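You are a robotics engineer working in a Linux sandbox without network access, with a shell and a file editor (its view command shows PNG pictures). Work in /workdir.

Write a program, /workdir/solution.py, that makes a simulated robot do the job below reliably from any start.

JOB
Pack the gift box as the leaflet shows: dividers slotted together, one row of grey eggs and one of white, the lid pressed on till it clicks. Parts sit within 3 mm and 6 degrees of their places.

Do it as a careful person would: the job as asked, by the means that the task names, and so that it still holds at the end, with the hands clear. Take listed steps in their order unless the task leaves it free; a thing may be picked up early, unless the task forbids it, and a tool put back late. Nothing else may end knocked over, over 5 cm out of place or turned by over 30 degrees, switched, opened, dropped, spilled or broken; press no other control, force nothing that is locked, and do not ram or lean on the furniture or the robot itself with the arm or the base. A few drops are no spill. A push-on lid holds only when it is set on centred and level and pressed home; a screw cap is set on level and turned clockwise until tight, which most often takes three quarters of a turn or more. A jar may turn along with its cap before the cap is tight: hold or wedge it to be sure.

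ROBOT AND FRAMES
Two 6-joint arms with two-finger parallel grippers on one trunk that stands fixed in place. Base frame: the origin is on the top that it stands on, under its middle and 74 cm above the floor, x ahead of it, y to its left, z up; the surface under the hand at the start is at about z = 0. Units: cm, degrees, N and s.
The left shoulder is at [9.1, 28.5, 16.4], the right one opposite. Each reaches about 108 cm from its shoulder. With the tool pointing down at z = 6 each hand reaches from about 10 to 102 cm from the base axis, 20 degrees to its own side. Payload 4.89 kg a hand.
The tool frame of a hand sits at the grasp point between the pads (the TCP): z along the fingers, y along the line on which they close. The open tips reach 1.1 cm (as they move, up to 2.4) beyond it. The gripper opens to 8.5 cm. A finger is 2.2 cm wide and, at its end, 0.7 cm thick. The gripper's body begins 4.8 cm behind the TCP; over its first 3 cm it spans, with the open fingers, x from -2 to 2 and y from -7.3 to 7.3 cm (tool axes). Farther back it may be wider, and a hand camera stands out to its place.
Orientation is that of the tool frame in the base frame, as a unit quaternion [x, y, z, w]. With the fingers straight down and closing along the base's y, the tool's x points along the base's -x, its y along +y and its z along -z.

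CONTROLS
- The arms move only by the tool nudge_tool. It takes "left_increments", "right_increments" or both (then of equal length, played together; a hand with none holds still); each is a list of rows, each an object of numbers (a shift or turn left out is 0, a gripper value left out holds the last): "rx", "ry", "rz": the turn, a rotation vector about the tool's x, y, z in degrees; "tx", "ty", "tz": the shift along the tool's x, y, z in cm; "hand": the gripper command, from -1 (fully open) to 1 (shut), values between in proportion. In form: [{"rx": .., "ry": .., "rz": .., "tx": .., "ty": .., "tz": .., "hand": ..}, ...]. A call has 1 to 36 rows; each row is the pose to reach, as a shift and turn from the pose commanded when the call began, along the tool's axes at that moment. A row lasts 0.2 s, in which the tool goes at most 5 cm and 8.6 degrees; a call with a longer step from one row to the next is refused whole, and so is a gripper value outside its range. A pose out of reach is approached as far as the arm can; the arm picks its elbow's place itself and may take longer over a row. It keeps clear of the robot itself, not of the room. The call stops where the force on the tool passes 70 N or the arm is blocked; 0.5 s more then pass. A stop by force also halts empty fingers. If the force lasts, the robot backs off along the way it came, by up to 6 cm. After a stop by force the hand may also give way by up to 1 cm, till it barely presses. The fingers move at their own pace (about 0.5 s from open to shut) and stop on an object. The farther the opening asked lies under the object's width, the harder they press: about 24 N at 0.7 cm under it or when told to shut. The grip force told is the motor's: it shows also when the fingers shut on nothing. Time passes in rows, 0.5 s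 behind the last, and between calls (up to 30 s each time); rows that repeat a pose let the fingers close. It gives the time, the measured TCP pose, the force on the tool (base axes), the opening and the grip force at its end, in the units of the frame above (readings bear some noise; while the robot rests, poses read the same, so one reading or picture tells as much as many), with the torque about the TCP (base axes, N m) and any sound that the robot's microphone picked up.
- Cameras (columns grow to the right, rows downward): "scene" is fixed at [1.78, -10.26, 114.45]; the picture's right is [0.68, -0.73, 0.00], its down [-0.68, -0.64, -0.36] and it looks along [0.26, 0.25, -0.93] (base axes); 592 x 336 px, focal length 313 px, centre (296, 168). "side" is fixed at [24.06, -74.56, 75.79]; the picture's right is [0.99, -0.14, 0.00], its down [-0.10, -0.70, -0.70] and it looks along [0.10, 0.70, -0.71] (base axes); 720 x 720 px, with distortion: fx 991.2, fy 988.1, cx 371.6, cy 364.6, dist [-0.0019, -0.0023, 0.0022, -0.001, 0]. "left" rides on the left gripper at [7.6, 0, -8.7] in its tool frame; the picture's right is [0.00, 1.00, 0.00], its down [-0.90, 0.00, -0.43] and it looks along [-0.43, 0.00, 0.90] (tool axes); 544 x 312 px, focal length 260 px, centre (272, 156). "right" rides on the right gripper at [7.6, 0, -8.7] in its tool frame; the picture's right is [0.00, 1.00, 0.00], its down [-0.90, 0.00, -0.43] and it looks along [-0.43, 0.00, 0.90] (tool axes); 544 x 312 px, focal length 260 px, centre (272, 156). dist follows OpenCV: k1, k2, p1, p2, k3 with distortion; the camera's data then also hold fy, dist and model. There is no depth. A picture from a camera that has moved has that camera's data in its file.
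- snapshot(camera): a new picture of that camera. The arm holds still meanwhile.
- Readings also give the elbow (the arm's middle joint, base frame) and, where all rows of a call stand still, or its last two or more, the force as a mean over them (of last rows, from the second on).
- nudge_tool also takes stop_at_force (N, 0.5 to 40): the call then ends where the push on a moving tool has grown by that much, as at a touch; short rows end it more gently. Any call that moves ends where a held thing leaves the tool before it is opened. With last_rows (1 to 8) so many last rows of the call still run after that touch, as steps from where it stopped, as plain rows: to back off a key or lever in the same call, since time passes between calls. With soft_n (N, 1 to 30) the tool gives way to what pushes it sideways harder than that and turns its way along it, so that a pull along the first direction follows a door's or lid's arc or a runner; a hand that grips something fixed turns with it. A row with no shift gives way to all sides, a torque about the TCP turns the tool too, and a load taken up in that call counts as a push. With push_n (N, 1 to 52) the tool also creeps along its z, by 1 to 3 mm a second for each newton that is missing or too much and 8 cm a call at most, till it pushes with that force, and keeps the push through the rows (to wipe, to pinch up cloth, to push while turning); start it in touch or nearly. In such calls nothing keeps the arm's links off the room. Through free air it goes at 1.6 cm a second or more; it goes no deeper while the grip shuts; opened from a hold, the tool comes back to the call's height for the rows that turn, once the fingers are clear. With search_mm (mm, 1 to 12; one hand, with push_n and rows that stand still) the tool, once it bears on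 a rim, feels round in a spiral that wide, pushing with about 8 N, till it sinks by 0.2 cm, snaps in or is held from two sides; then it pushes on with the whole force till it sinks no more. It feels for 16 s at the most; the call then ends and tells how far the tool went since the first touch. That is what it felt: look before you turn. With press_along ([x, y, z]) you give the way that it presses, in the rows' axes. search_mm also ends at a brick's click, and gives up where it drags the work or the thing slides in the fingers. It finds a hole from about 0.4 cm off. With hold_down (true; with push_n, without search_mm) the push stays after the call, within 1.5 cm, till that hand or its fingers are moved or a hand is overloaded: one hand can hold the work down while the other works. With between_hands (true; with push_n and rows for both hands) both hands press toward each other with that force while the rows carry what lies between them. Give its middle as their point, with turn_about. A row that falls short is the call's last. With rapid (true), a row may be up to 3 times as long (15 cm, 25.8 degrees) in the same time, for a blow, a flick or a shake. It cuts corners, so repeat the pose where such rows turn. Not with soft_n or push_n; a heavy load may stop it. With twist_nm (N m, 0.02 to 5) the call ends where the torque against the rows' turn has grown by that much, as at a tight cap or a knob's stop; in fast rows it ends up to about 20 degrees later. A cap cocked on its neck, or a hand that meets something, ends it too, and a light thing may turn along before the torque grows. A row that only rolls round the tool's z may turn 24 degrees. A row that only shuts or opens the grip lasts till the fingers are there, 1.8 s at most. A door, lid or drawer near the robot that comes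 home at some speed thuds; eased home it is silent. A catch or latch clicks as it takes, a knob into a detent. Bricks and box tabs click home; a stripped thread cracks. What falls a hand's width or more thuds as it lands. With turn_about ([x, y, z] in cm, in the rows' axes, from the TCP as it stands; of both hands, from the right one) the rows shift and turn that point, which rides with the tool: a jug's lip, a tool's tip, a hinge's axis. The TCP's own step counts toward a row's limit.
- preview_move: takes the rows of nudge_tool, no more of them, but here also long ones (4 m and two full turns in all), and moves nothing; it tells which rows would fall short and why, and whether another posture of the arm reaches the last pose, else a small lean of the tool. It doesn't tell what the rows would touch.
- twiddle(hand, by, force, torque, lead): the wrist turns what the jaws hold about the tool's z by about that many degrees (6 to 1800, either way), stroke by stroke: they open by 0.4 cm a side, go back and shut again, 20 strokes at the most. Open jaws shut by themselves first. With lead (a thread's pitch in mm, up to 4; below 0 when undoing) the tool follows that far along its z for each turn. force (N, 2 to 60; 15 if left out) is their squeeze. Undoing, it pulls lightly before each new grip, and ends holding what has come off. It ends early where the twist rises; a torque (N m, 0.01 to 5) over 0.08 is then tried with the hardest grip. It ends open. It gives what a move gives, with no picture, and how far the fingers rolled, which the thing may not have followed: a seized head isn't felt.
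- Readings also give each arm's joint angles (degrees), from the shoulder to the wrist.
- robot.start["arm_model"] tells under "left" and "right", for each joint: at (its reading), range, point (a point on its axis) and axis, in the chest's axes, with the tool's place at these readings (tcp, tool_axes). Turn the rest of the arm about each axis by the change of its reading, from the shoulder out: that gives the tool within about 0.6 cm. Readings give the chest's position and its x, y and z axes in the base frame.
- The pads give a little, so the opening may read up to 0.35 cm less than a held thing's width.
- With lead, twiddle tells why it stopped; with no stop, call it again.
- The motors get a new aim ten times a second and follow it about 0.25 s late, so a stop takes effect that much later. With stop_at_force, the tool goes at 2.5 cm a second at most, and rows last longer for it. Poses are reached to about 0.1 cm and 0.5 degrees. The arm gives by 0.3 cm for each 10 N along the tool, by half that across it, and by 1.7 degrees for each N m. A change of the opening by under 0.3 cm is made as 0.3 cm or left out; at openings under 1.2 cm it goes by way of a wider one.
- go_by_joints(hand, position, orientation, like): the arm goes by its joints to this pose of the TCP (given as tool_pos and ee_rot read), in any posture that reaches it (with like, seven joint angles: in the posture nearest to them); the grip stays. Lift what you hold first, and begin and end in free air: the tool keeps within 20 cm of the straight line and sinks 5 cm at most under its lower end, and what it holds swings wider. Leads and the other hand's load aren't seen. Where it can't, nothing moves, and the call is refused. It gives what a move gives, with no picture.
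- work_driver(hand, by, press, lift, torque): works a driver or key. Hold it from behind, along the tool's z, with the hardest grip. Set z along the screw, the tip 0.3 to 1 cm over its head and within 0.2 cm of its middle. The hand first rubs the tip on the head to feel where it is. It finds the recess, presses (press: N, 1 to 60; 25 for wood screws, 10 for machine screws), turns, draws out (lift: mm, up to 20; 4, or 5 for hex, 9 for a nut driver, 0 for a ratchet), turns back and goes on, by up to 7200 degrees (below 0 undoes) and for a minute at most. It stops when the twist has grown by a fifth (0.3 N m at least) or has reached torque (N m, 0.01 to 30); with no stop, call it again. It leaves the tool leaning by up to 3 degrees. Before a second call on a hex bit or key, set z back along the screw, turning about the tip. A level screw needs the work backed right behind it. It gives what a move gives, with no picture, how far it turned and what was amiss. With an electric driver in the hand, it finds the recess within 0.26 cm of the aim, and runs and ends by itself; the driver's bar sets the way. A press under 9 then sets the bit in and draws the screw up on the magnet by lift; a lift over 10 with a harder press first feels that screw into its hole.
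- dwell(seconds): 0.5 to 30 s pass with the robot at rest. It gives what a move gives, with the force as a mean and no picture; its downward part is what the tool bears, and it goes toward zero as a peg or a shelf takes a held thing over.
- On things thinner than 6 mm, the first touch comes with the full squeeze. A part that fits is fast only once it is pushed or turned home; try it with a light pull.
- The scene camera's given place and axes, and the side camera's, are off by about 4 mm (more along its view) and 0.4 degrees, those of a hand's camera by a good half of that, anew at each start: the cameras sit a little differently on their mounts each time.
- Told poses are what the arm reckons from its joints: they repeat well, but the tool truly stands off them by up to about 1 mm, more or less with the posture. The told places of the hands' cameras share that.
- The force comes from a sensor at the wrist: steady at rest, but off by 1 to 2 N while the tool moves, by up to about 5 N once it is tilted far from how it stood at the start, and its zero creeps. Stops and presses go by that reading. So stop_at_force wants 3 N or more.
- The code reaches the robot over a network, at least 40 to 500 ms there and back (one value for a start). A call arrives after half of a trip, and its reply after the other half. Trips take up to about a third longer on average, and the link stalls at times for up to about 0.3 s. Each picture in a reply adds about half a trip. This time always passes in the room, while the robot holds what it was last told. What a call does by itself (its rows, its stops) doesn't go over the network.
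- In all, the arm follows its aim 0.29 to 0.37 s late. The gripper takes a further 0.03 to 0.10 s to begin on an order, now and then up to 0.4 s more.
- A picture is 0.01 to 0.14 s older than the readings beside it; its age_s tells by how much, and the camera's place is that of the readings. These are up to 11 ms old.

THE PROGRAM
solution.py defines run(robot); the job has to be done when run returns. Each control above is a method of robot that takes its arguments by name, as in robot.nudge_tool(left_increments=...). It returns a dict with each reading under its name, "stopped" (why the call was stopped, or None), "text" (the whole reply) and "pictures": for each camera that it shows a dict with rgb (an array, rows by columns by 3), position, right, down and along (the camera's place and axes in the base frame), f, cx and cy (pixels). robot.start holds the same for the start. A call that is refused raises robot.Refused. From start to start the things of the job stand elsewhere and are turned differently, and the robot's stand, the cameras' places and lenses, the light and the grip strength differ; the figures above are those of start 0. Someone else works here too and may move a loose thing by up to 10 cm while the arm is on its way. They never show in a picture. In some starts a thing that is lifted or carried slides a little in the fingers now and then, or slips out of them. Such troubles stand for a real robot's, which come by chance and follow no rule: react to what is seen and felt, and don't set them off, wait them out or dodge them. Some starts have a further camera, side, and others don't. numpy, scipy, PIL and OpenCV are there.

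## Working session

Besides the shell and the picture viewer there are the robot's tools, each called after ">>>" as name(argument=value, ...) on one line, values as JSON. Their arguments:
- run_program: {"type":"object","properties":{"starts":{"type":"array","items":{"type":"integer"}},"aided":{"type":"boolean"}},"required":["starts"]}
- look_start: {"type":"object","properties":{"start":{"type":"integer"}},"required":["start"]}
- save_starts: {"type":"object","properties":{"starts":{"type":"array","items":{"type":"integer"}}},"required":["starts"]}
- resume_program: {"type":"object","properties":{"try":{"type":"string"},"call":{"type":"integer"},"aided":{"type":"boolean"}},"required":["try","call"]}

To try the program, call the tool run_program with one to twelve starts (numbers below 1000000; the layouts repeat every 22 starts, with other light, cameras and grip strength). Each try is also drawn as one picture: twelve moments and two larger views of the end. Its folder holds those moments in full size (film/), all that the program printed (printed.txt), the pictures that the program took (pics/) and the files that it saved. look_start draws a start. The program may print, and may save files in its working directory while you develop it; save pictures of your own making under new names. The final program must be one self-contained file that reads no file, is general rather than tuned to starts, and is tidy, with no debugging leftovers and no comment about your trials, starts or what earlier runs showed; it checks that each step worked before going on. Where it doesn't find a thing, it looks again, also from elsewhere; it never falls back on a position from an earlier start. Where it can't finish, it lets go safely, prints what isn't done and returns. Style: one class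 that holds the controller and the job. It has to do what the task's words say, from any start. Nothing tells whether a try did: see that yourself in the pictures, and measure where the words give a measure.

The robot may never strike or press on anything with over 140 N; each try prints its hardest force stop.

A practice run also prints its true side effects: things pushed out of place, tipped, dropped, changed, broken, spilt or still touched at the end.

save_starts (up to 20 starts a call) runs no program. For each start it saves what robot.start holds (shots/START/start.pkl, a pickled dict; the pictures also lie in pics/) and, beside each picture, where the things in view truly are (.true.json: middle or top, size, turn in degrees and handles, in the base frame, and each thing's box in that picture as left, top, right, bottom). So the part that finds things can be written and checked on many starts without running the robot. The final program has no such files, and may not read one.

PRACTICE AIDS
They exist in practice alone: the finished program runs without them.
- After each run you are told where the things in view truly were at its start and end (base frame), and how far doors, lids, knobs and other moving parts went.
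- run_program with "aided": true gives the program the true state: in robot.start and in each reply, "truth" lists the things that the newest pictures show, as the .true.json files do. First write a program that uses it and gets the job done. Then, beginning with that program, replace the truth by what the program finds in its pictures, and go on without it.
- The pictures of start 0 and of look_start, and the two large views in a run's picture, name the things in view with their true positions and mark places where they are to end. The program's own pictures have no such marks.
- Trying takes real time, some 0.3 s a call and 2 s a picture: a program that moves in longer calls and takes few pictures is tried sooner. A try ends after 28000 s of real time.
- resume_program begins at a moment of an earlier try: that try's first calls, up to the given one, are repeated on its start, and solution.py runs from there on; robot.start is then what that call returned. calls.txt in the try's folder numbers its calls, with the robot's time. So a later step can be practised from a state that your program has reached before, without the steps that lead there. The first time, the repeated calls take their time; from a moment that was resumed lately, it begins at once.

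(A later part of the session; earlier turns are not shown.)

```bash
cd /workdir && cat src/p0.py src/k.py src/pc.py src/p1.py
```

```text
"""Packs the gift box: long divider, two short dividers, a grey and a white row of eggs, lid.

Lengths are in cm, angles in degrees. A pose is (x, y, z, yaw, pitch, roll). A hand's frame
has x pointing away from its camera, y along the closing line and z up the wrist, so the pose
of a hand that points straight down has no pitch and no roll.
"""
from types import SimpleNamespace

import cv2
import numpy as np
from scipy.spatial.transform import Rotation

HANDS = ('right', 'left')
OTHER = {'right': 'left', 'left': 'right'}
OUTWARD = {'right': -1, 'left': 1}
TO_TOOL = np.array([-1.0, 1.0, -1.0])       # hand axes to the robot's tool axes, and back
WIDEST = 8.5

# The arm as chains of spheres: radius and count for base, shoulder, upper arm, elbow,
# forearm, three wrist links, jaws and camera; then height, width and radius along a finger.
CHAINS = ((6.5, 4), (6, 4), (5, 8), (6.5, 4), (3.8, 10), (4, 4), (4, 4), (4, 5), (2.6, 3), (2.5, 2))
FINGER = np.array([(0.45, -0.65, 0.45), (0.45, 0, 0.45), (0.45, 0.65, 0.45), (1.5, -0.45, 0.7),
                   (1.5, 0.45, 0.7), (2.8, 0, 1.1), (4.5, 0, 1.5)])
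RADII = np.r_[[r for r, n in CHAINS for _ in range(n)], FINGER[:, 2], FINGER[:, 2]]
TRUNK, FOREARM, WRIST, JAWS, FINGERS = 14, 20, 34, 43, 48   # where these parts begin or end

# Obstacles are rounded blocks: pose, half size and rounding.
ROOM = (((0, 0, 2, 0, 0, 0), (0, 0, 3), 6.3),               # camera post: foot, plate, pole
        ((-2, 0, 8.6, 0, 0, 0), (9, 2.7, 1.1), 2.0),
        ((-11, 0, 54, 0, -13.8, 0), (0, 0, 46), 4.5),
        ((125, 0, 0, 0, 0, 0), (50, 200, 200), 0),          # all beyond the work top
        ((0, 117, 0, 0, 0, 0), (200, 50, 28), 0),
        ((0, -117, 0, 0, 0, 0), (200, 50, 28), 0))
UNSEEN = ((75, 0, 0, 0, 0, 0), (30, 200, 27), 0)            # kept out of until the leaflet is found
TOP = ((0, 0, -50.6, 0, 0, 0), (200, 200, 50), 0)
BLOCKS = {'box': [*[((x, 0, 1.67, 0, 0, 0), (0.2, 5.4, 1.67), 0) for x in (-9.5, 9.5)],
                  *[((0, y, 1.67, 0, 0, 0), (9.7, 0.2, 1.67), 0) for y in (-5.25, 5.25)]],
          'lid': [((0, 0, 1.95, 0, 0, 0), (9.9, 5.65, 1.95), 0)],
          'long': [((0, 0, 0, 0, 0, 0), (9.25, 0.15, 1.4), 0)],
          'short': [((0, 0, 0, 0, 0, 0), (5, 0.15, 1.4), 0)],
          'grey': [((0, 0, 0, 0, 0, 0), (0.5, 0, 0), 2.25)],
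          'white': [((0, 0, 0, 0, 0, 0), (0.5, 0, 0), 2.25)],
          'leaflet': [((16.1, 0, 8.5, 0, -54, 0), (16.4, 21, 8), 1.5)]}
FREE_HEIGHT = 6.5                           # nothing loose on the top stands higher


def matrix(pose):
    """The 4 x 4 frame of a pose, or those of an array of poses."""
    pose = np.asarray(pose, float)
    turns = Rotation.from_euler('ZYX', pose[..., 3:].reshape(-1, 3), degrees=True)
    frame = np.zeros(pose.shape[:-1] + (4, 4))
    frame[..., :3, :3] = turns.as_matrix().reshape(pose.shape[:-1] + (3, 3))
    frame[..., :3, 3] = pose[..., :3]
    frame[..., 3, 3] = 1
    return frame


def pose_of(frame):
    turns = Rotation.from_matrix(frame[..., :3, :3].reshape(-1, 3, 3))
    angles = turns.as_euler('ZYX', degrees=True).reshape(frame.shape[:-2] + (3,))
    return np.concatenate([frame[..., :3, 3], angles], -1)


def compose(outer, inner):
    """The pose in the base frame of what has the pose inner in the frame outer."""
    return pose_of(matrix(outer) @ matrix(inner))


def relative(outer, pose):
    """The pose as seen from the frame outer."""
    return pose_of(np.linalg.inv(matrix(outer)) @ matrix(pose))


def twist(step):
    """The frame of a small shift and turn, the turn given as a rotation vector in radians."""
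    frame = np.eye(4)
    frame[:3, :3], frame[:3, 3] = Rotation.from_rotvec(step[3:]).as_matrix(), step[:3]
    return frame


def lattice(xs, ys, zs):
    return np.array([(x, y, z) for x in xs for y in ys for z in zs], float)


def carry(frame, points):
    return points @ np.swapaxes(frame[..., :3, :3], -1, -2) + frame[..., None, :3, 3]


def raised(pose, height):
    return np.asarray(pose, float) + (0, 0, height, 0, 0, 0)


def backed(pose, distance):
    """A hand's pose drawn back along its fingers."""
    return compose(pose, (0, 0, distance, 0, 0, 0))


def inverse(pose):
    return relative(pose, np.zeros(6))


def apart(first, second):
    return np.linalg.norm(first[:3] - second[:3])


def unit(vectors):
    return vectors / (np.linalg.norm(vectors, axis=-1, keepdims=True) + 1e-12)


def wrap(angle, period=360):
    return (angle + period / 2) % period - period / 2


def tip_length(opening):
    """How far the fingertips reach beyond the TCP at an opening."""
    return np.sqrt(5.75 ** 2 - (opening / 2 - 0.55) ** 2) - 3.3


def sphere_gaps(centres, radii, others, other_radii):
    """The least gap between two sets of spheres, for each pose."""
    squares = ((centres ** 2).sum(-1)[..., None] + (others ** 2).sum(-1)[..., None, :]
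               - 2 * centres @ np.swapaxes(others, -1, -2))
    return (np.sqrt(np.abs(squares)) - radii[:, None] - other_radii).min((-1, -2))


def block_gaps(centres, radii, blocks):
    """The least gap between a set of spheres and some rounded blocks, for each pose."""
    least = np.full(centres.shape[:-2], np.inf)
    for pose, half, rounding in blocks:
        beyond = np.abs(carry(np.linalg.inv(matrix(pose)), centres)) - half
        distance = np.linalg.norm(np.maximum(beyond, 0), axis=-1) + np.minimum(beyond.max(-1), 0)
        least = np.minimum(least, (distance - rounding - radii).min(-1))
    return least


EGGS = ('grey', 'white')
DIVIDERS = ('long', 'short')
NAMES = {'long': 'long divider', 'short': 'short divider', 'grey': 'grey egg', 'white': 'white egg',
         'lid': 'lid', 'box': 'gift box'}
HALF_TURN = (0, 0, 0, 180, 0, 0)

# The parts in the leaflet's order, with their poses in the box.
SPOTS = [('long', (0, 0, 1.8, 0, 0, 0)),
         *[('short', (x, 0, 1.8, 90, 0, 0)) for x in (-3.13, 3.13)],
         *[(kind, (x, y, 2.65, 0, 0, 0)) for kind, y in zip(EGGS, (2.62, -2.62)) for x in (-6.26, 6.26, 0)],
         ('lid', (0, 0, 2.0, 0, 0, 0))]
HOLDS = {'long': (-1.9, 2.35, 0.3), 'short': (2.3, 2.35, 0.3), 'lid': (0, 7.1, 1.6)}   # TCP x and z, width
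EDGE_HOLDS = {'long': (-6.3, -4.4, 4.4, 6.3), 'short': (-3.4, 3.4)}   # where a lying divider is pinched
SLOTS = {'long': lattice((-3.13, 3.13), [0], (0.4, 0.7, 1)), 'short': lattice([0], [0], (-0.4, -0.7, -1))}
HOVER = 10.0                                # how far a hand waits from what it is to take
RIM = 3.55                                  # fingertips stay above this when they set an egg down
SUNK = 2.2                                  # below this height a standing divider may be hidden

AREA = (-10, 62, 62)                        # least and greatest x and greatest |y| of loose things
VIEWS = (('right', 42, -12), ('right', 22, -20), ('right', 38, -40),
         ('left', 45, 25), ('left', 22, 12), ('left', 30, 48), ('left', 2, 16))
EGG = np.array([2.73, 2.23, 2.23])
CIRCLE = np.array([(np.cos(a), np.sin(a), 0) for a in np.linspace(0, 2 * np.pi, 48, endpoint=False)])
RESTING = {'box': 0, 'lid': 0, 'leaflet': 0, 'long': 2.4, 'short': 2.4}

# The coloured blocks of each thing (middle and half size), and points on and beside its colour.
SHAPES = {'box': (((0, 0, 1.02), (9.85, 5.58, 1.02)), ((0, 0, 2.67), (9.49, 5.25, 0.64))),
          'lid': (((0, 0, 5.65), (3.9, 0.73, 0.47)), *[((x, 0, 4.5), (0.4, 0.73, 0.68)) for x in (-3.5, 3.5)]),
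          'long': (((0, 0, 0), (9.25, 0.15, 1.4)),),
          'short': (((0, 0, 0), (5, 0.15, 1.4)),)}
PROBES = {'box': (np.r_[lattice(np.linspace(-9.2, 9.2, 9), (-5, 5), [3]), lattice((-9.2, 9.2), (-2.6, 2.6), [3])],
                  np.r_[lattice(np.linspace(-9, 9, 5), (-7.3, 7.3), [1.7]), lattice((-11.5, 11.5), (-4, 0, 4), [1.7])]),
          'lid': (np.r_[lattice(np.linspace(-3.6, 3.6, 5), (-0.5, 0.5), [6]), lattice((-7.7, -6, 6, 7.7), (-0.9, 0.9), [3.85])],
                  np.r_[lattice(np.linspace(-7, 7, 5), (-3.3, 3.3), [4.3]), lattice((-9.3, 9.3), (-1, 1), [3.85])]),
          'long': (lattice(np.linspace(-8.9, 8.9, 8), [0], (-1.1, 0, 1.1)),
                   np.r_[lattice((-10, 10), [0], (-1, 0, 1)), lattice((-7, 0, 7), [0], (-2, 2))]),
          'short': (lattice(np.linspace(-4.6, 4.6, 6), [0], (-1.1, 0, 1.1)),
                    np.r_[lattice((-5.7, 5.7), [0], (-1, 0, 1)), lattice((-4, 0, 4), [0], (-2, 2))]),
          'leaflet': (np.r_[lattice((0.4, 1), np.linspace(-20, 20, 9), [1]), *[lattice([s], (-20.3, 20.3), [1.38 * s]) for s in (3, 6, 9, 12)]],
                      np.r_[lattice([-0.8], np.linspace(-20, 20, 9), [0]), *[lattice([s], (-22.3, 22.3), [1.38 * s]) for s in (1, 3, 6)]])}

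# How far a pose may be off: of a thing not yet found, one that lies somewhere, one that is held.
UNKNOWN = {'leaflet': (3, 3, 0, 4, 0, 0), 'box': (4, 4, 0, 90, 0, 0), 'lid': (4, 4, 1, 90, 4, 4),
           **dict.fromkeys(DIVIDERS, (2, 2, 1, 90, 6, 60))}
LYING = {'box': (0.5, 0.5, 0, 2, 0, 0), 'lid': (0.6, 0.6, 0.1, 3, 0.5, 0.5),
         **dict.fromkeys(DIVIDERS, (0.4, 0.4, 0.05, 3, 0.3, 1)), **dict.fromkeys(EGGS, (0.6, 0.6, 0.2, 90, 0, 0))}
HELD = {'lid': (0.4, 0.15, 0.5, 1.5, 3, 1.5),
        **dict.fromkeys(DIVIDERS, (0.5, 0.15, 0.7, 1, 4, 1.5)), **dict.fromkeys(EGGS, (0.4, 0.4, 0.7, 12, 4, 0))}
FALLEN = (0.4, 0.4, 0.4, 3, 3, 10)
SUPPORT = {'box': 0.35, 'lid': 0.5, 'long': 0.5, 'short': 0.5, 'grey': 0.7, 'white': 0.7}   # least share of outline met


class Packer:
    """Controls the robot and does the job."""

    def __init__(self, robot):
        self.robot = robot
        self.reading = robot.start
        chest = np.array(robot.start['chest position'])
        self.base = {hand: chest + robot.start['arm_model'][hand]['point'][0] for hand in HANDS}
        self.mount = {}
        for hand in HANDS:
            shot, camera = robot.start['pictures'][hand], np.eye(4)
            camera[:3] = np.transpose([shot[key] for key in ('right', 'down', 'along', 'position')])
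            self.mount[hand] = matrix(relative(self.pose(hand), pose_of(camera)))
        self.tint = dict.fromkeys(HANDS, np.array([0.05, 0, -0.2]))
        self.uncalibrated = list(HANDS)
        self.surveys = 0
        self.active = HANDS[0]
        self.load = dict.fromkeys(HANDS)    # kind, width, pose in the hand and origin of what is held
        self.clicked = False
        self.leaflet = None
        self.box = None
        self.things = []                    # the loose parts, each a kind and a pose
        self.packed = set()                 # the entries of SPOTS that are filled
        self.failed = []                    # hand and pose of grasps that came to nothing

    # ------------------------------------------------------------------ moving

    def pose(self, hand):
        frame = np.eye(4)
        frame[:3, :3] = Rotation.from_quat(self.reading[hand + '_ee_rot']).as_matrix() * TO_TOOL
        frame[:3, 3] = self.reading[hand + '_tool_pos']
        return pose_of(frame)

    def opening(self, hand):
        return self.reading[hand + '_opening']

    def nudge(self, hand, rows, **options):
        self.reading = self.robot.nudge_tool(**{hand + '_increments': rows}, **options)
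        self.clicked |= any(word in self.reading.get('heard', '') for word in ('snap', 'click'))
        return self.reading['stopped']

    def set_grip(self, hand, opening):
        self.nudge(hand, [{'hand': 1 - 2 * opening / WIDEST}])

    def rows(self, hand, path):
        """Rows that take the hand from where it is through the poses of a path."""
        steps = np.linalg.inv(matrix(self.pose(hand))) @ matrix(path)
        turns = Rotation.from_matrix(steps[:, :3, :3]).as_rotvec(degrees=True)
        values = np.c_[steps[:, :3, 3] * TO_TOOL, turns * TO_TOOL]
        return [dict(zip(('tx', 'ty', 'tz', 'rx', 'ry', 'rz'), row)) for row in values.tolist()]

    @staticmethod
    def path(corners, step=4.0):
        """Poses a row apart along straight lines through the corners, without the first."""
        legs = []
        for start, end in zip(corners, corners[1:]):
            way = end - start
            count = int(max(np.linalg.norm(way[:3]) / step, np.abs(way[3:]).sum() / 8)) + 1
            legs.append(start + way * np.arange(1, count + 1)[:, None] / count)
        return np.concatenate(legs)

    def follow(self, hand, path, **options):
        """Moves along a path and comes to rest; tells whether the force stopped it."""
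        while len(path):
            turned = np.cumsum(np.abs(np.diff(path[:, 3:], axis=0, prepend=path[:1, 3:])).sum(1))
            count = min(34, int((turned < 160).sum()))
            rows = self.rows(hand, path[:count])
            stopped = self.nudge(hand, rows + rows[-1:] * 2, **options)
            if self.load[hand] and self.opening(hand) < self.load[hand].width / 2:
                lost, self.load[hand] = self.load[hand], None
                raise RuntimeError(f'the {NAMES[lost.kind]} slipped out of the {hand} hand')
            if stopped:
                return True
            if np.linalg.norm(self.pose(hand)[:3] - path[count - 1, :3]) > 2.5:
                raise RuntimeError(f'the {hand} arm fell short')
            path = path[count:]
        return False

    def straight(self, hand, goal, step=2.0, **options):
        start = self.pose(hand)
        goal = np.r_[goal[:3], start[3] + wrap(goal[3] - start[3]), goal[4:]]
        return self.follow(hand, self.path([start, goal], step), **options)

    def rise(self, hand, height, step=2.0, **options):
        return self.straight(hand, raised(self.pose(hand), height), step, **options)

    # ---------------------------------------------------------------- planning

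    def arm(self, hand, poses, opening=WIDEST):
        """Sphere centres of an arm for poses of its hand, whether its joints allow each
        pose, and the bearing of its first joint."""
        frames = matrix(np.atleast_2d(poses))
        ahead, across, up, tcp = frames[:, :3].transpose(2, 0, 1)
        base = self.base[hand] + 0 * tcp
        wrist = tcp + 24.2 * up
        offset = wrist - base
        reach = np.hypot(offset[:, 0], offset[:, 1])
        bearing = (np.arctan2(offset[:, 1], offset[:, 0])
                   + OUTWARD[hand] * np.arcsin(13.4 / np.maximum(reach, 13.4)))
        out = np.c_[np.cos(bearing), np.sin(bearing), 0 * bearing]
        vertical = np.array([0, 0, 1.0])
        left = np.cross(vertical, out)
        inward = -OUTWARD[hand] * left
        link = unit(np.cross(left, up))
        bend = wrist - 10 * link
        far, high = ((bend - base) * out).sum(1), (bend - base)[:, 2]
        fold = np.arccos(np.clip((far ** 2 + high ** 2 - 42.5 ** 2 - 39.2 ** 2) / (2 * 42.5 * 39.2), -1, 1))
        lean = np.arctan2(far, high) - np.arctan2(39.2 * np.sin(fold), 42.5 + 39.2 * np.cos(fold))
        elbow = base + 42.5 * (np.sin(lean)[:, None] * out + np.cos(lean)[:, None] * vertical)
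        spin = np.arctan2((np.cross(link, ahead) * up).sum(1), (link * ahead).sum(1))
        bearing, fold, spin = np.degrees([bearing, fold, spin])
        allowed = (reach > 16) & (fold > 14) & (fold < 158) & (np.abs(bearing) < 167) & (np.abs(spin) < 171)
        knuckle = (2.9 + opening / 4) * across
        ends = ((base - 16.4 * vertical, base + 2 * vertical), (base, base + 15 * inward),
                (base + 13.8 * inward, elbow + 13.8 * inward), (elbow + 14 * inward, elbow + 2 * inward),
                (elbow + 0.7 * inward, bend - 12.7 * inward), (bend - 12.7 * inward, bend),
                (bend - 2 * link, wrist), (wrist + 2 * up, tcp + 10 * up),
                (tcp + 6.3 * up - knuckle, tcp + 6.3 * up + knuckle),
                (tcp + 11 * up - 4 * ahead, tcp + 10 * up - 8 * ahead))
        parts = [np.linspace(a, b, count, axis=1) for (a, b), (_, count) in zip(ends, CHAINS)]
        for side in (-1, 1):
            finger = np.c_[FINGER[:, 1], side * (opening / 2 + FINGER[:, 2]), FINGER[:, 0] - tip_length(opening)]
            parts.append(carry(frames, finger))
        return np.concatenate(parts, 1), allowed, bearing

    def spheres(self, hand, poses, opening, load):
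        """As arm, with the spheres of a load (its kind and its pose in the hand) and the radii."""
        centres, allowed, _ = self.arm(hand, poses, opening)
        if load is None:
            return centres, RADII, allowed
        middle, half, rounding = BLOCKS[load.kind][0]
        radius = half[2] + rounding
        spans = [np.linspace(-1, 1, int(h / radius) + 2) * max(h + rounding - radius, 0) for h in half[:2]]
        grid = np.unique([(x, y, middle[2]) for x in spans[0] for y in spans[1]], axis=0)
        points = carry(matrix(np.atleast_2d(poses)) @ matrix(load.grip), grid)
        return np.concatenate([centres, points], 1), np.r_[RADII, [radius] * len(grid)], allowed

    @staticmethod
    def blocks(things):
        return [(compose(t.pose, middle), half, rounding) for t in things for middle, half, rounding in BLOCKS[t.kind]]

    def own_room(self, hand, poses, opening, load=None, floor=-9.0):
        """The room to spare between an arm and itself or what stands fixed, for each pose."""
        centres, radii, allowed = self.spheres(hand, poses, opening, load)
        fixed = [*ROOM, *(self.blocks([self.leaflet]) if self.leaflet else [UNSEEN])]
        gaps = [sphere_gaps(centres[:, WRIST:], radii[WRIST:], centres[:, :TRUNK], radii[:TRUNK]) - 3,
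                sphere_gaps(centres[:, JAWS:], radii[JAWS:], centres[:, FOREARM:WRIST - 4], radii[FOREARM:WRIST - 4]) - 2,
                block_gaps(centres[:, TRUNK:], radii[TRUNK:], fixed),
                (centres[:, TRUNK:, 2] - radii[TRUNK:]).min(1) - floor]
        return np.where(allowed, np.min(gaps, 0), -99)

    def shared_room(self, hand, poses, opening, load, other_pose):
        """The room to spare between an arm and the other arm, for each pose."""
        other = OTHER[hand]
        centres, radii, _ = self.spheres(hand, poses, opening, load)
        others, other_radii, _ = self.spheres(other, other_pose, self.opening(other), self.load[other])
        return sphere_gaps(centres[:, 8:], radii[8:], others, other_radii) - 3.2

    def rests(self, hand):
        """High poses in which an arm can wait, the usual one first."""
        bearings = OUTWARD[hand] * np.array([50, 80, 110, 140, 164, 15])
        frames = np.array([(*self.base[hand][:2], 40, bearing, 0, 0) for bearing in bearings])
        return compose(frames, (42, -13.4 * OUTWARD[hand], 0, 0, 0, 0))

    def route(self, hand, goal, other_pose):
        """A free path from the hand's pose to a goal, or None."""
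        def unwound(poses):
            bearing = self.arm(hand, poses)[2]
            return np.c_[poses[:, :3], bearing + wrap(poses[:, 3] - bearing), poses[:, 4:]]

        def room(poses):
            state = self.opening(hand), self.load[hand]
            return np.minimum(self.own_room(hand, poses, *state, FREE_HEIGHT),
                              self.shared_room(hand, poses, *state, other_pose))

        start, goal = ends = unwound(np.array([self.pose(hand), goal]))
        least = max(min(0, room(ends).min() - 0.3), -6)
        noise = np.random.default_rng(0).normal(size=(400, 6)) * np.linspace(0.1, 1.5, 400)[:, None]
        vias = ends.mean(0) + noise * (20, 20, 10, 70, 10, 0)
        vias[:, 2] = ends[:, 2].min() + np.abs(vias[:, 2] - ends[:, 2].min())
        vias = unwound(vias)
        vias = vias[room(vias) > 0]
        x, y = (ends[:, :2] - self.base[hand][:2]).T
        swing = np.linspace(*np.hypot(x, y), 9) * np.exp(1j * np.linspace(*np.arctan2(y, x), 9))
        arc = np.c_[self.base[hand][:2] + np.c_[swing.real, swing.imag], np.linspace(start, goal, 9)[:, 2:]]
        ways = [[start, goal], list(arc)] + [[start, via, goal] for via in vias[:20]]
        ways += [[start, *[np.r_[p[:2], max(h, p[2]), p[3:]] for p in arc], goal] for h in (ends[:, 2].max(), 38)]
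        ways += [[start, via, goal] for via in vias[20:]]
        ways += [[start, first, second, goal] for first, second in zip(vias, vias[::-1])]
        for way in ways:
            path = self.path(way)
            if room(path).min() >= least:
                return path
        return None

    def reach(self, hand, goal, then=()):
        """Takes a hand to a goal in free air, if there is a way. An empty other hand makes room
        for that and for the poses that follow."""
        other, poses = OTHER[hand], np.array([goal, *then])
        places = [self.pose(other), *([] if self.load[other] else self.rests(other))]
        room = [min(self.shared_room(hand, poses, self.opening(hand), self.load[hand], place).min(), 1.5)
                for place in places]
        for index in np.argsort(np.negative(room), kind='stable'):
            path = self.route(hand, goal, places[index])
            aside = self.route(other, places[index], self.pose(hand)) if index and path is not None else []
            if path is not None and aside is not None:
                if self.follow(other, aside) or self.follow(hand, path):
                    raise RuntimeError('an arm was stopped on its way')
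                return True
        return False

    def travel(self, hand, goal, then=()):
        if not self.reach(hand, goal, then):
            raise RuntimeError(f'there is no free way for the {hand} arm')
```

```bash
cd /workdir && cat src/p2.py src/p3.py
```

```text
    # ------------------------------------------------------------------ seeing

    def look(self, hand):
        """A picture from a hand's camera, balanced so that the work top is grey."""
        shot = self.robot.snapshot(camera=hand)['pictures'][hand]
        rgb = shot['rgb'].astype(np.float32)
        picture = SimpleNamespace(hand=hand, pose=self.pose(hand), f=shot['f'],
                                  centre=np.array([shot['cx'], shot['cy']]) - 0.5)
        rows, columns = np.indices(rgb.shape[:2])
        flat = (np.dstack([columns, rows]) - picture.centre) / picture.f
        picture.rays = unit(np.dstack([flat, np.ones(rows.shape)])).astype(np.float32)
        picture.seen = ~self.robot_mask(picture)
        colours = cv2.blur(rgb, (5, 5))[picture.seen][::7]
        colours = colours[(colours.min(1) > 50) & (colours.max(1) < 245)]
        tints = np.log(colours / colours[:, 1:2])
        for radius in (0.2, 0.12, 0.08, 0.05)[0 if picture.pose[2] > 30 else 2:]:
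            near = np.linalg.norm(tints - self.tint[hand], axis=1) < radius
            if near.sum() > 2000:
                self.tint[hand] = np.median(tints[near], axis=0)
        picture.rgb = (rgb / np.exp(self.tint[hand])).astype(np.float32)
        return picture

    def camera(self, picture):
        return matrix(picture.pose) @ self.mount[picture.hand]

    def project(self, picture, points):
        """Pixels and depths of points given in the base frame."""
        local = carry(np.linalg.inv(self.camera(picture)), points)
        depth = np.maximum(local[..., 2], 0.5)
        return local[..., :2] / depth[..., None] * picture.f + picture.centre, depth

    def on_level(self, picture, height):
        """For each pixel, the point where its ray comes down to a height."""
        camera = self.camera(picture)
        rays = picture.rays @ camera[:3, :3].T
        return camera[:3, 3] + rays * (camera[2, 3] - height) / np.maximum(-rays[..., 2:], 0.01)

    def share(self, picture, points, mask):
        """The share of some points that a picture shows within a mask."""
        pixels = self.project(picture, points)[0].astype(np.float32)
        return cv2.remap(mask.astype(np.uint8), pixels[None], None, cv2.INTER_NEAREST).mean()

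    def cover(self, picture, points):
        """The pixels within the outline of some points."""
        mask = np.zeros(picture.rays.shape[:2], np.uint8)
        cv2.fillConvexPoly(mask, cv2.convexHull(self.project(picture, points)[0].round().astype(np.int32)), 1)
        return mask > 0

    def robot_mask(self, picture):
        """The pixels in which the robot hides the work top."""
        hand, other = picture.hand, OTHER[picture.hand]
        post = np.r_[np.linspace((-11, 0, 8.6), (6, 0, 8.6), 6), np.linspace((0, 0, 3), (-16, 0, 74), 20)]
        centres = np.r_[self.arm(hand, picture.pose)[0][0, :WRIST - 4], post,
                        self.arm(other, self.pose(other), self.opening(other))[0][0]]
        radii = np.r_[RADII[:WRIST - 4], [3.5] * len(post), RADII] * 1.1
        centres = carry(np.linalg.inv(self.camera(picture)), centres)
        limit = np.sqrt(np.maximum((centres ** 2).sum(1) - radii ** 2, 1))
        coarse = (picture.rays[1::2, 1::2] @ (centres.T / limit).astype(np.float32)).max(-1) > 1
        mask = cv2.resize(coarse.astype(np.uint8), picture.rays.shape[1::-1]) > 0
        half, tip = self.opening(hand) / 2, tip_length(self.opening(hand))
        pad = [(half - 0.1, -tip - 0.15), (half + 1.0, -tip - 0.15), (half + 1.7, 2.5 - tip), (half - 0.1, 4.5 - tip)]
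        link = [(half - 0.2, 3.8 - tip), (half + 2.3, 3.7 - tip), (half / 2 + 4.2, 5.3), (0.8, 6.0)]
        for side in (-1, 1):
            for outline, depth in ((pad, 1.2), (link, 1.5)):
                corners = [(x, side * y, z) for x in (-depth, depth) for y, z in outline]
                mask |= self.cover(picture, carry(matrix(picture.pose), np.array(corners)))
        return mask

    @staticmethod
    def hues(rgb):
        """Redness and yellowness: the logarithms of red over green and of green over blue."""
        logs = np.log(np.maximum(rgb, 0) + 6)
        return logs[..., 0] - logs[..., 1], logs[..., 1] - logs[..., 2]

    def coloured(self, kind, rgb):
        """Whether colours are those of a kind of thing."""
        red, yellow = self.hues(rgb)
        if kind in DIVIDERS:
            return (yellow > 0.13) & (yellow - red > 0.05)
        if kind == 'box':
            return (red > 0.33) & (yellow < 0.03)
        if kind == 'lid':
            return (red > 0.45) | (red + yellow > 0.7)
        if kind == 'grey':
            return (red < -0.11) & (yellow < 0.03)
        return (np.abs(red + 0.03) < 0.07) & (yellow < (-0.07 if kind == 'leaflet' else -0.04))

    @staticmethod
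    def outline(kind, eye):
        """Points on a thing's outline as seen from an eye, with outward normals, in its frame."""
        if kind in EGGS:
            axis = eye / EGG
            first = unit(np.cross(axis, (0.3, 1, 0.1)))
            ring = CIRCLE[:, :1] * first + CIRCLE[:, 1:2] * unit(np.cross(axis, first))
            points = axis / (axis @ axis) + ring * np.sqrt(1 - 1 / (axis @ axis))
            return np.array([points * EGG, unit(points / EGG)])
        samples = []
        for middle, half in np.array(SHAPES[kind]):
            facing = np.sign(eye - middle) * (np.abs(eye - middle) > half)
            for along, first, second in ((0, 1, 2), (1, 2, 0), (2, 0, 1)):
                for signs in ((-1, -1), (-1, 1), (1, -1), (1, 1)):
                    if (facing[first] == signs[0]) != (facing[second] == signs[1]):
                        corner, tangent = np.zeros(3), np.eye(3)[along]
                        corner[[first, second]] = signs
                        reach = max(half[along] - 0.3, 0.05)
                        samples += [(middle + corner * half + t * tangent, tangent, corner)
                                    for t in np.linspace(-reach, reach, int(reach * 6) + 4)]
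        if kind == 'lid':
            samples += [((x, 0, 3.85) + 1.56 * out, (-out[1], out[0], 0), out) for x in (-6.79, 6.79) for out in CIRCLE]
        points, tangents, outward = np.array(samples).transpose(1, 0, 2)
        normals = unit(np.cross(points - eye, tangents))
        normals *= np.sign((normals * outward).sum(1, keepdims=True))
        rays = points + 0.01 * normals - eye + 1e-9
        free = np.ones(len(points), bool)
        for middle, half in np.array(SHAPES[kind]):
            low, high = (middle - half - eye) / rays, (middle + half - eye) / rays
            free &= np.minimum(low, high).max(1) > np.maximum(low, high).min(1)
        return np.array([points[free], normals[free]])

    def edges(self, picture, kind, pixels, directions, span):
        """Looks for a thing's edge up to span pixels to either side of where it is expected.
        Gives the offsets, how clear each edge is, and which places were in view."""
        steps = np.arange(-span - 2.5, span + 2.6, 0.5)
        grid = (pixels[:, None] + directions[:, None] * steps[:, None]).astype(np.float32)
        sideways = np.float32(directions[:, None, ::-1] * (1, -1))
        profile = sum(cv2.remap(picture.rgb, grid + k * sideways, None, cv2.INTER_CUBIC) for k in (-1, 0, 1)) / 3
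        seen = cv2.remap(picture.seen.astype(np.uint8), grid, None, cv2.INTER_NEAREST) > 0
        change, (red, yellow) = profile[:, 3:-7] - profile[:, 7:-3], self.hues(profile)
        if kind in EGGS:
            strength = np.linalg.norm(2 * change - change.mean(2, keepdims=True), axis=2)
            strength *= 80 / (profile.mean((1, 2))[:, None] + 30) * np.where(red[:, :-10] < 0.1, 1, 0.2)
        elif kind in DIVIDERS:
            strength = change @ (-0.3, 1.3, -1) * ((yellow > 0.09) & (yellow - red > -0.15))[:, 2:-8]
            strength *= ~self.coloured(kind, profile[:, 10:])
        else:
            strength = change @ (0.6, -0.6, 0) * (red[:, :-10] > 0.2)
            strength *= red[:, 10:] < np.maximum(0.45 * red[:, :-10], 0.15)
        before, peak, after = strength[:, :-2], strength[:, 1:-1], strength[:, 2:]
        merit = peak * ((peak >= before) & (peak > after) & (peak > 3) & seen[:, 1:-11] & seen[:, 11:-1])
        offsets = steps[6:-6] + 0.25 * (before - after) / np.minimum(before - 2 * peak + after, -1e-6)
        best = np.arange(len(peak)), (np.sqrt(merit) * np.exp(-0.5 * (steps[6:-6] / span) ** 2)).argmax(1)
        middle = len(steps) // 2
        return offsets[best].clip(-span, span), np.minimum(merit[best] / 10, 1), seen[:, middle - 5] & seen[:, middle + 5]

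    def fit(self, pictures, kind, pose, freedom, reach=0.6, camera_freedom=0.0):
        """Moves a thing until its outline lies on the edges within reach in some pictures. Freedom
        is how far each figure of its pose may be off, with x along its heading. Gives its pose and
        the share of its outline that was met. With camera_freedom the mount is corrected as well."""
        axes, tilt = matrix((*pose[:4], 0, 0)), matrix((0, 0, 0, 0, *pose[4:]))
        scale = np.r_[freedom[:3], np.radians(freedom[:2:-1]), camera_freedom * np.repeat([1, 0.02], 3)]
        moved, support = np.zeros(12), 0.0
        distance = min(apart(self.camera(picture)[:3, 3], pose) for picture in pictures)
        for span in np.r_[np.geomspace(np.clip(reach * pictures[0].f / distance, 3, 24), 2, 6).round(), 2]:
            found = []
            for picture in pictures:
                to_camera = np.linalg.inv(self.camera(picture)) @ axes
                points, normals = self.outline(kind, np.linalg.inv(to_camera @ tilt)[:3, 3]) @ tilt[:3, :3].T
                if kind in DIVIDERS:
                    exposed = points[:, 2] > min(-0.7, SUNK - axes[2, 3])
                    points, normals = points[exposed], normals[exposed]
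                local, turned = carry(to_camera, points), normals @ to_camera[:3, :3].T
                pixels, depth = self.project(picture, carry(axes, points))
                gain = picture.f / depth / np.linalg.norm(turned[:, :2], axis=1)
                rows = np.c_[normals, np.cross(points, normals), -turned, -np.cross(local, turned)]
                found.append((rows * gain[:, None] * scale, *self.edges(picture, kind, pixels, unit(turned[:, :2]), span)))
            rows, offsets, clarity, in_view = map(np.concatenate, zip(*found))
            step = np.zeros(12)
            for tolerance in (0.5 * span, 0.25 * span, 0.2 * span):
                weights = clarity / (1 + ((offsets - rows @ step) / tolerance) ** 2) ** 2 / (0.15 * span + 0.3) ** 2
                step = np.linalg.solve(rows.T * weights @ rows + np.eye(12), rows.T * weights @ offsets - moved)
            moved += step
            met = (clarity * in_view) @ (np.abs(offsets - rows @ step) < 0.9)
            support = met / max(in_view.sum(), 0.3 * len(rows) / len(pictures))
            axes = axes @ twist(step[:6] * scale[:6])
            self.mount[pictures[0].hand] = self.mount[pictures[0].hand] @ twist(step[6:] * scale[6:])
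        return pose_of(axes @ tilt), support

    def best_fit(self, pictures, kind, pose, freedom, tries=12):
        """As fit, but tries again and again from poses spread about the best one so far."""
        best = self.fit(pictures, kind, pose, freedom, 1.2)
        for k in range(1, tries):
            if best[1] < 0.96:
                start = best[0] if k % 2 else pose
                shake = (2 * (k * np.sqrt([2, 3, 7, 5, 11, 13]) % 1) - 1) * freedom
                start = compose((*start[:4], 0, 0), shake + (0, 0, 0, 0, *start[4:]))
                trial = self.fit(pictures, kind, start, freedom, (1.2, 0.5, 0.8)[k % 3])
                best = max(best, trial, key=lambda result: result[1])
        return best

    def off_leaflet(self, picture):
        """The pixels in which the work top shows, and neither the robot nor the leaflet."""
        x, y, _ = self.on_level(picture, 2.5).transpose(2, 0, 1)
        mask = picture.seen & (x > AREA[0]) & (x < AREA[1]) & (np.abs(y) < AREA[2])
        if self.leaflet is None:
            return mask
        sheet = matrix(compose(self.leaflet.pose, (0, 0, 0, 0, -54, 0)))
        to_sheet = np.linalg.inv(sheet) @ self.camera(picture)
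        rays = picture.rays @ to_sheet[:3, :3].T
        reach = -to_sheet[2, 3] / (rays[..., 2] + 1e-9)
        up, side = (to_sheet[axis, 3] + reach * rays[..., axis] for axis in (0, 1))
        return mask & ~((reach > 0) & (up > 0.5) & (up < 35) & (np.abs(side) < 22))

    def search(self, pictures, kind, masks):
        """The pose at which a thing covers its colour best within masks of some pictures, found by
        breeding random poses, and its misfit in cm."""
        inner, outer = PROBES[kind]
        random = np.random.default_rng(len(pictures))
        fields, seeds = [], []
        for picture, mask in zip(pictures, masks):
            colour = self.coloured(kind, cv2.GaussianBlur(picture.rgb, (0, 0), 0.8)) & picture.seen
            colour = cv2.morphologyEx(colour.astype(np.uint8), cv2.MORPH_OPEN, np.ones((2, 2)))
            field = cv2.distanceTransform(1 - colour, cv2.DIST_L2, 3) - cv2.distanceTransform(colour, cv2.DIST_L2, 3)
            fields.append(np.where(mask, np.minimum(field, 999), np.nan).astype(np.float32))
            seeds.append(self.on_level(picture, inner[:, 2].mean() + RESTING[kind])[(colour > 0) & mask])
        seeds = np.concatenate(seeds)
        if len(seeds) < 30:
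            return None, np.inf
        poses = np.c_[random.choice(seeds, 4000)[:, :2], np.tile((RESTING[kind], 0, 0, 0), (4000, 1))]
        spread = np.array(UNKNOWN[kind], float)
        for round_ in range(16):
            poses = poses + random.normal(size=poses.shape) * spread * (np.arange(len(poses)) >= 60 * (round_ > 0))[:, None]
            points, cap = carry(matrix(poses), np.r_[inner, outer]), max(3 * 0.75 ** round_, 0.5)
            exposed = (points[..., 2] > np.minimum(poses[:, 2:3] - 0.7, SUNK)) | (kind not in DIVIDERS)
            misfit = 0
            for picture, field in zip(pictures, fields):
                pixels, depth = self.project(picture, points)
                away = cv2.remap(field, pixels.astype(np.float32), None, cv2.INTER_NEAREST, borderValue=np.nan)
                away = np.where(exposed, away * depth / picture.f, 0)
                misfit = misfit + np.nan_to_num(away[:, :len(inner)].clip(0, cap), nan=0.4 * cap).mean(1)
                misfit = misfit + np.nan_to_num((-away[:, len(inner):]).clip(0, cap), nan=0.1 * cap).mean(1)
            order = np.argsort(misfit)[:60]
            poses = np.tile(poses[order], (15, 1))
            spread = np.minimum(spread, (3, 3, 1.5, 30, 15, 50)) * 0.8
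        return poses[0], misfit[order[0]] / len(pictures)

    def eggs_in(self, picture, kind):
        """The poses of the eggs of a kind that a picture shows whole, each with its support."""
        camera = self.camera(picture)[:3, 3]
        x, y = np.meshgrid(*[np.arange(c - 1.1 * camera[2], c + 1.1 * camera[2], 0.4) for c in camera[:2]])
        points = np.dstack([x, y, np.full(x.shape, 2.4)])
        pixels = self.project(picture, points)[0].astype(np.float32)
        top = cv2.remap(cv2.GaussianBlur(picture.rgb, (0, 0), 1), pixels, None, cv2.INTER_LINEAR)
        free = cv2.remap(self.off_leaflet(picture).astype(np.float32), pixels, None, cv2.INTER_NEAREST)
        radius = np.hypot(*np.mgrid[-11:12, -11:12]) * 0.4

        def mean(values, zone):
            kernel = zone / zone.sum()
            return cv2.filter2D(values * free, -1, kernel) / (cv2.filter2D(free, -1, kernel) + 0.02)

        red, yellow = self.hues(top)
        if kind == 'grey':
            feature = -6 * red.clip(-0.2, 0)
        else:
            feature = np.log(top[..., 2] + 6) - 2 * yellow.clip(-0.15, 0.05)
        contrast = mean(feature, radius < 1.8) - mean(feature, (radius > 3.2) & (radius < 4.4))
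        contrast *= (mean(self.coloured(kind, top).astype(np.float32), radius < 1.6) > 0.6) * free
        peaks = np.argwhere((contrast > 0.42) & (contrast == cv2.dilate(contrast, np.ones((9, 9)))))
        peaks = sorted(map(tuple, peaks), key=lambda peak: -contrast[peak])[:8]
        fits = [self.best_fit([picture], kind, np.r_[points[peak], 0, 0, 0], LYING[kind]) for peak in peaks]
        return [(pose, support) for pose, support in fits
                if self.share(picture, pose[:3] + 2.3 * CIRCLE, picture.seen) > 0.8
                and self.share(picture, pose[:3] + 1.3 * CIRCLE, self.coloured(kind, picture.rgb)) > 0.5]

    # ----------------------------------------------------------------- finding

    def viewpoints(self, hand, point, distance, yaws, pitches):
        """Poses from which a hand's camera sees a point from a distance, and their costs. The
        first yaw and the first pitch are those wished for."""
        turns = np.array([(*point[:3], yaw, pitch, 0) for pitch in pitches for yaw in yaws])
        poses = compose(turns, (7.6 - 0.24 * distance, 0, 0.97 * distance - 8.7, 0, 0, 0))
        state = self.opening(hand), self.load[hand]
        room = self.own_room(hand, poses, *state, FREE_HEIGHT)
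        if self.load[OTHER[hand]]:
            room = np.minimum(room, self.shared_room(hand, poses, *state, self.pose(OTHER[hand])))
        cost = np.abs(wrap(turns[:, 3] - yaws[0])) / 60 + np.abs(turns[:, 4] - pitches[0]) / 12
        return poses, np.where(room > -0.5, cost + 4 * np.maximum(1 - room, 0), 30)

    def view(self, hand, *wishes):
        """Takes a picture from the best of the viewpoints; gives none if none can be reached."""
        poses, costs = self.viewpoints(hand, *wishes)
        for index in np.argsort(costs)[:4]:
            if costs[index] < 30 and self.reach(hand, poses[index]):
                return [self.look(hand)]
        return []

    def look_around(self, point, distance, yaws, pitches, hands=HANDS):
        """Pictures of a point from several sides, by the hand that gets there best."""
        wishes = [(point, distance, yaw + np.array([0, -20, 20, -45, 45]), pitches) for yaw in yaws]
        hand = min(hands, key=lambda hand: sum(self.viewpoints(hand, *wish)[1].min() for wish in wishes)
                   + 2 * (hand != self.active))
        wishes.sort(key=lambda wish: wrap(wish[2][0] - self.arm(hand, (*point[:2], 20, 0, 0, 0))[2][0]))
        pictures = [picture for wish in wishes for picture in self.view(hand, *wish)]
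        if not pictures:
            raise RuntimeError('no camera gets to the place')
        return pictures

    def shows(self, pictures, thing):
        return any(self.share(p, thing.pose[:3] + 2.5 * CIRCLE, self.off_leaflet(p)) > 0.9 for p in pictures)

    def track(self, pictures, thing, freedom):
        """Corrects a thing's pose, if it is seen near there."""
        pose, support = self.best_fit(pictures, thing.kind, thing.pose, freedom)
        if support < SUPPORT[thing.kind]:
            return False
        thing.pose = np.r_[pose[:3], thing.pose[3] + wrap(pose[3] - thing.pose[3], 180), pose[4:]]
        if abs(wrap(pose[3] - thing.pose[3])) > 90:
            thing.pose = compose(pose, HALF_TURN)
        return True

    def find_box(self, pictures):
        if self.box and self.track(pictures, self.box, LYING['box']):
            return
        pose, _ = self.search(pictures, 'box', [self.off_leaflet(p) for p in pictures])
        box = SimpleNamespace(kind='box', pose=pose)
        if pose is None or not self.track(pictures, box, LYING['box']):
            raise RuntimeError('the box is not seen')
        if self.box:
            box.pose[3] = self.box.pose[3] + wrap(box.pose[3] - self.box.pose[3], 180)
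        self.box = box

    def calibrate(self, hand):
        """Finds how a hand's camera sits on its mount, by looking at the box from all sides."""
        given = self.mount[hand]
        yaws = self.box.pose[3] + np.array([[45, 225], [135, 315]])
        pictures = [picture for distance, sides in zip((24, 32), yaws)
                    for picture in self.look_around(self.box.pose, distance, sides, (12, 0, 25, -15), [hand])]
        self.find_box(pictures)
        pose, support = self.fit(pictures, 'box', self.box.pose, (1, 1, 0, 5, 0, 0), 1.0, 0.4)
        if support < 0.85:
            self.mount[hand] = given
            raise RuntimeError(f'the pictures of the {hand} camera do not agree')
        self.box.pose = pose

    def inside(self):
        return [SimpleNamespace(kind=kind, pose=compose(self.box.pose, spot)) for kind, spot in self.packed]

    def slot_contrast(self, pictures, kind, pose):
        """How clearly a divider's slots show where a pose puts them."""
        shifts = lattice(np.arange(-0.75, 0.8, 0.05), [0], [0])
        points = carry(matrix(pose), SLOTS[kind] + shifts[:, None])
        total = 0
        for picture in pictures:
            pixels = self.project(picture, points)[0].astype(np.float32)
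            colours = cv2.remap(picture.rgb, pixels, None, cv2.INTER_LINEAR)
            seen = cv2.remap(picture.seen.astype(np.uint8), pixels, None, cv2.INTER_NEAREST)
            yellow = colours @ (-0.3, 1.3, -1)
            dips = (np.minimum(yellow[:-20], yellow[20:]) - yellow[10:-10]) * (seen[:-20] & seen[20:])
            total += dips.mean(1).max()
        return total

    def settled(self, pictures, kind, pose):
        """The pose of a divider or lid put the right way up, and level if it nearly is."""
        if kind in DIVIDERS:
            flipped = compose(pose, (0, 0, 0, 0, 0, 180))
            if abs(matrix(pose)[2, 2]) > 0.9:
                pose = max(pose, flipped, key=lambda way: matrix(way)[2, 2])
            else:
                pose = max(pose, flipped, key=lambda way: self.slot_contrast(pictures, kind, way))
        level = np.r_[pose[:4], 0, 90 * np.round(pose[5] / 90)]
        return np.where(np.abs(pose - level) < (0, 0, 0, 0, 2.5, 9), level, pose)

    def poses_of(self, pictures, kind):
        """The poses at which some pictures show things of a kind that are not packed."""
        if kind in EGGS:
            fits = sorted((fit for picture in pictures for fit in self.eggs_in(picture, kind)), key=lambda fit: -fit[1])
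            return [pose for pose, support in fits if support > SUPPORT[kind]]
        rivals = {'lid': ['box'], 'long': [], 'short': ['long']}[kind]
        known = self.inside() + [t for t in (self.box, *self.things) if t.kind in rivals]
        poses = []
        for _ in range(sum(k == kind and (k, spot) not in self.packed for k, spot in SPOTS)):
            masks = [self.off_leaflet(picture) for picture in pictures]
            for picture, mask in zip(pictures, masks):
                for middle, (length, width, height), _ in self.blocks(known):
                    corners = lattice(*np.outer(np.add((length, width, height), 0.3), (-1, 1)))
                    mask &= ~self.cover(picture, carry(matrix(middle), corners))
            thing = SimpleNamespace(kind=kind, pose=self.search(pictures, kind, masks)[0])
            if thing.pose is None or not self.track(pictures, thing, FALLEN):
                break
            poses.append(self.settled(pictures, kind, thing.pose))
            known.append(thing)
        return poses

    def take_stock(self, pictures):
        """Brings what is known of the loose parts up to date from some pictures."""
        for kind in dict.fromkeys(kind for kind, spot in SPOTS if (kind, spot) not in self.packed):
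            others = [t for t in self.things if t.kind != kind]
            found = [SimpleNamespace(kind=kind, pose=pose) for pose in self.poses_of(pictures, kind)]
            unseen = [t for t in self.things if t.kind == kind and not self.shows(pictures, t)]
            self.things = others
            for thing in found + unseen:
                if all(t.kind != kind or apart(t.pose, thing.pose) > 2 for t in self.things + self.inside()):
                    self.things.append(thing)

    def survey(self):
        """Looks over the whole work top, from other places each time."""
        shift = 6 * min(self.surveys, 1) * CIRCLE[self.surveys * 19 % len(CIRCLE)]
        self.surveys += 1
        pictures = []
        for hand, x, y in VIEWS:
            yaws = self.pose(hand)[3] + np.arange(0, 360, 30)
            pictures += self.view(hand, shift + (x, y, 0), 48, yaws, (12, 0, 25, -15))
        pose, misfit = self.search(pictures, 'leaflet', [picture.seen for picture in pictures])
        if misfit < 0.2:
            self.leaflet = SimpleNamespace(kind='leaflet', pose=pose)
        self.find_box(pictures)
        while self.uncalibrated:
            self.calibrate(self.uncalibrated[-1])
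            self.uncalibrated.pop()
        self.take_stock(pictures)

    def study(self, point):
        """Looks closely at what lies about a point of the work top."""
        pictures = self.look_around((*point[:2], 2), 32, point[3] + np.array([50, 130, 270]), (-12, 0, 12, 25))
        if self.shows(pictures, self.box) and ('lid', SPOTS[-1][1]) != self.spot:
            self.find_box(pictures)
        self.take_stock(pictures)

    # ---------------------------------------------------------------- choosing

    @staticmethod
    def grips(kind):
        """The ways to hold a thing: the hand's pose on it, the width held, a cost, and whether
        the thing can go into the box when so held."""
        options = []
        for pitch in (0, 12, -12, 24, -24, 36, -36):
            for flip in (0, 180):
                if kind in EGGS:
                    for turn in (0, 20, -20, 40, -40, 65, -65, 90):
                        width = 2 * np.hypot(2.25 * np.cos(np.radians(turn)), 2.75 * np.sin(np.radians(turn)))
                        for depth, cost in ((0.25, 0), (-0.85, 5)):
                            grip = backed((0, 0, 0, flip + turn, pitch, 0), tip_length(width) - depth)
                            options.append((grip, width, cost + abs(pitch) / 8 + min(abs(turn), 50) / 12, True))
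                    continue
                along, height, width = HOLDS[kind]
                for roll in (0, 20, -20, 40, -40, 180) if kind in DIVIDERS else (0,):
                    centre = compose((0, 0, 0, flip, 0, roll), (along, 0, height - 1.7, 0, pitch, 0))
                    options.append((backed(centre, 1.7), width, abs(pitch) / 3 + min(abs(roll), 60) / 4, roll != 180))
                for along in EDGE_HOLDS.get(kind, ()):
                    for roll in (90, -90, 70, -70, 110, -110):
                        centre = compose((along, 0, 0, 0, 0, roll), (0, 0, 0, flip, pitch, 0))
                        cost = 8 + abs(pitch) / 2 + abs(abs(roll) - 90) / 4
                        options.append((backed(centre, tip_length(2.8) - 0.3), 2.8, cost, False))
        return [np.array(column) for column in zip(*options)]

    def spare_room(self, hand, poses, opening, load=None):
        """The room that an arm has at each pose when the other one rests where it is best."""
        shared = [self.shared_room(hand, poses, opening, load, rest) for rest in self.rests(OTHER[hand])]
        return np.minimum(self.own_room(hand, poses, opening, load), np.max(shared, 0))

    def choose(self, things, spot):
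        """The best thing, hand and grip for filling a spot of the box."""
        plans = []
        for thing in things:
            neighbours = [TOP, *self.blocks([t for t in (self.box, *self.inside(), *self.things) if t is not thing])]
            options = self.grips(thing.kind)
            from_above = (matrix(thing.pose) @ matrix(options[0]))[:, 2, 2] > 0.7
            grips, widths, costs, direct = (column[from_above] for column in options)
            grasps = compose(thing.pose, grips)
            puts = [compose(compose(self.box.pose, spot), compose(flip, grips)) for flip in (np.zeros(6), HALF_TURN)]
            for hand in HANDS:
                pick = np.minimum(self.spare_room(hand, grasps, 6.5), self.spare_room(hand, backed(grasps, HOVER), 6.5))
                put = np.max([np.minimum(self.spare_room(hand, p, 5), self.spare_room(hand, raised(p, 7), 5))
                              for p in puts], 0)
                room = np.minimum(np.minimum(pick, np.where(direct, put, 9)), 1.5)
                for index in np.flatnonzero(room > -2.5):
                    grasp = grasps[index]
                    tried = sum(h == hand and np.all(np.abs(relative(grasp, pose)) < (1, 1, 0.6, 10, 8, 8))
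                                for h, pose in self.failed)
                    for play in (2.0, 1.1, 0.6):
                        centres = self.arm(hand, grasp, widths[index] + play)[0]
                        gap = min(block_gaps(centres[:, JAWS:], RADII[JAWS:], neighbours)[0], 0.4)
                        cost = (costs[index] - 3 * room[index] - 12 * gap + 40 * max(-gap, 0) + 2 / play
                                + 1.2 * (hand != self.active) + 6 * tried)
                        plans.append(SimpleNamespace(cost=cost, thing=thing, hand=hand, grip=grips[index],
                                                     width=widths[index], play=play, direct=direct[index]))
                        if gap == 0.4:
                            break
        if not plans:
            raise RuntimeError(f'no arm reaches the {NAMES[things[0].kind]}')
        return min(plans, key=lambda plan: plan.cost)
```

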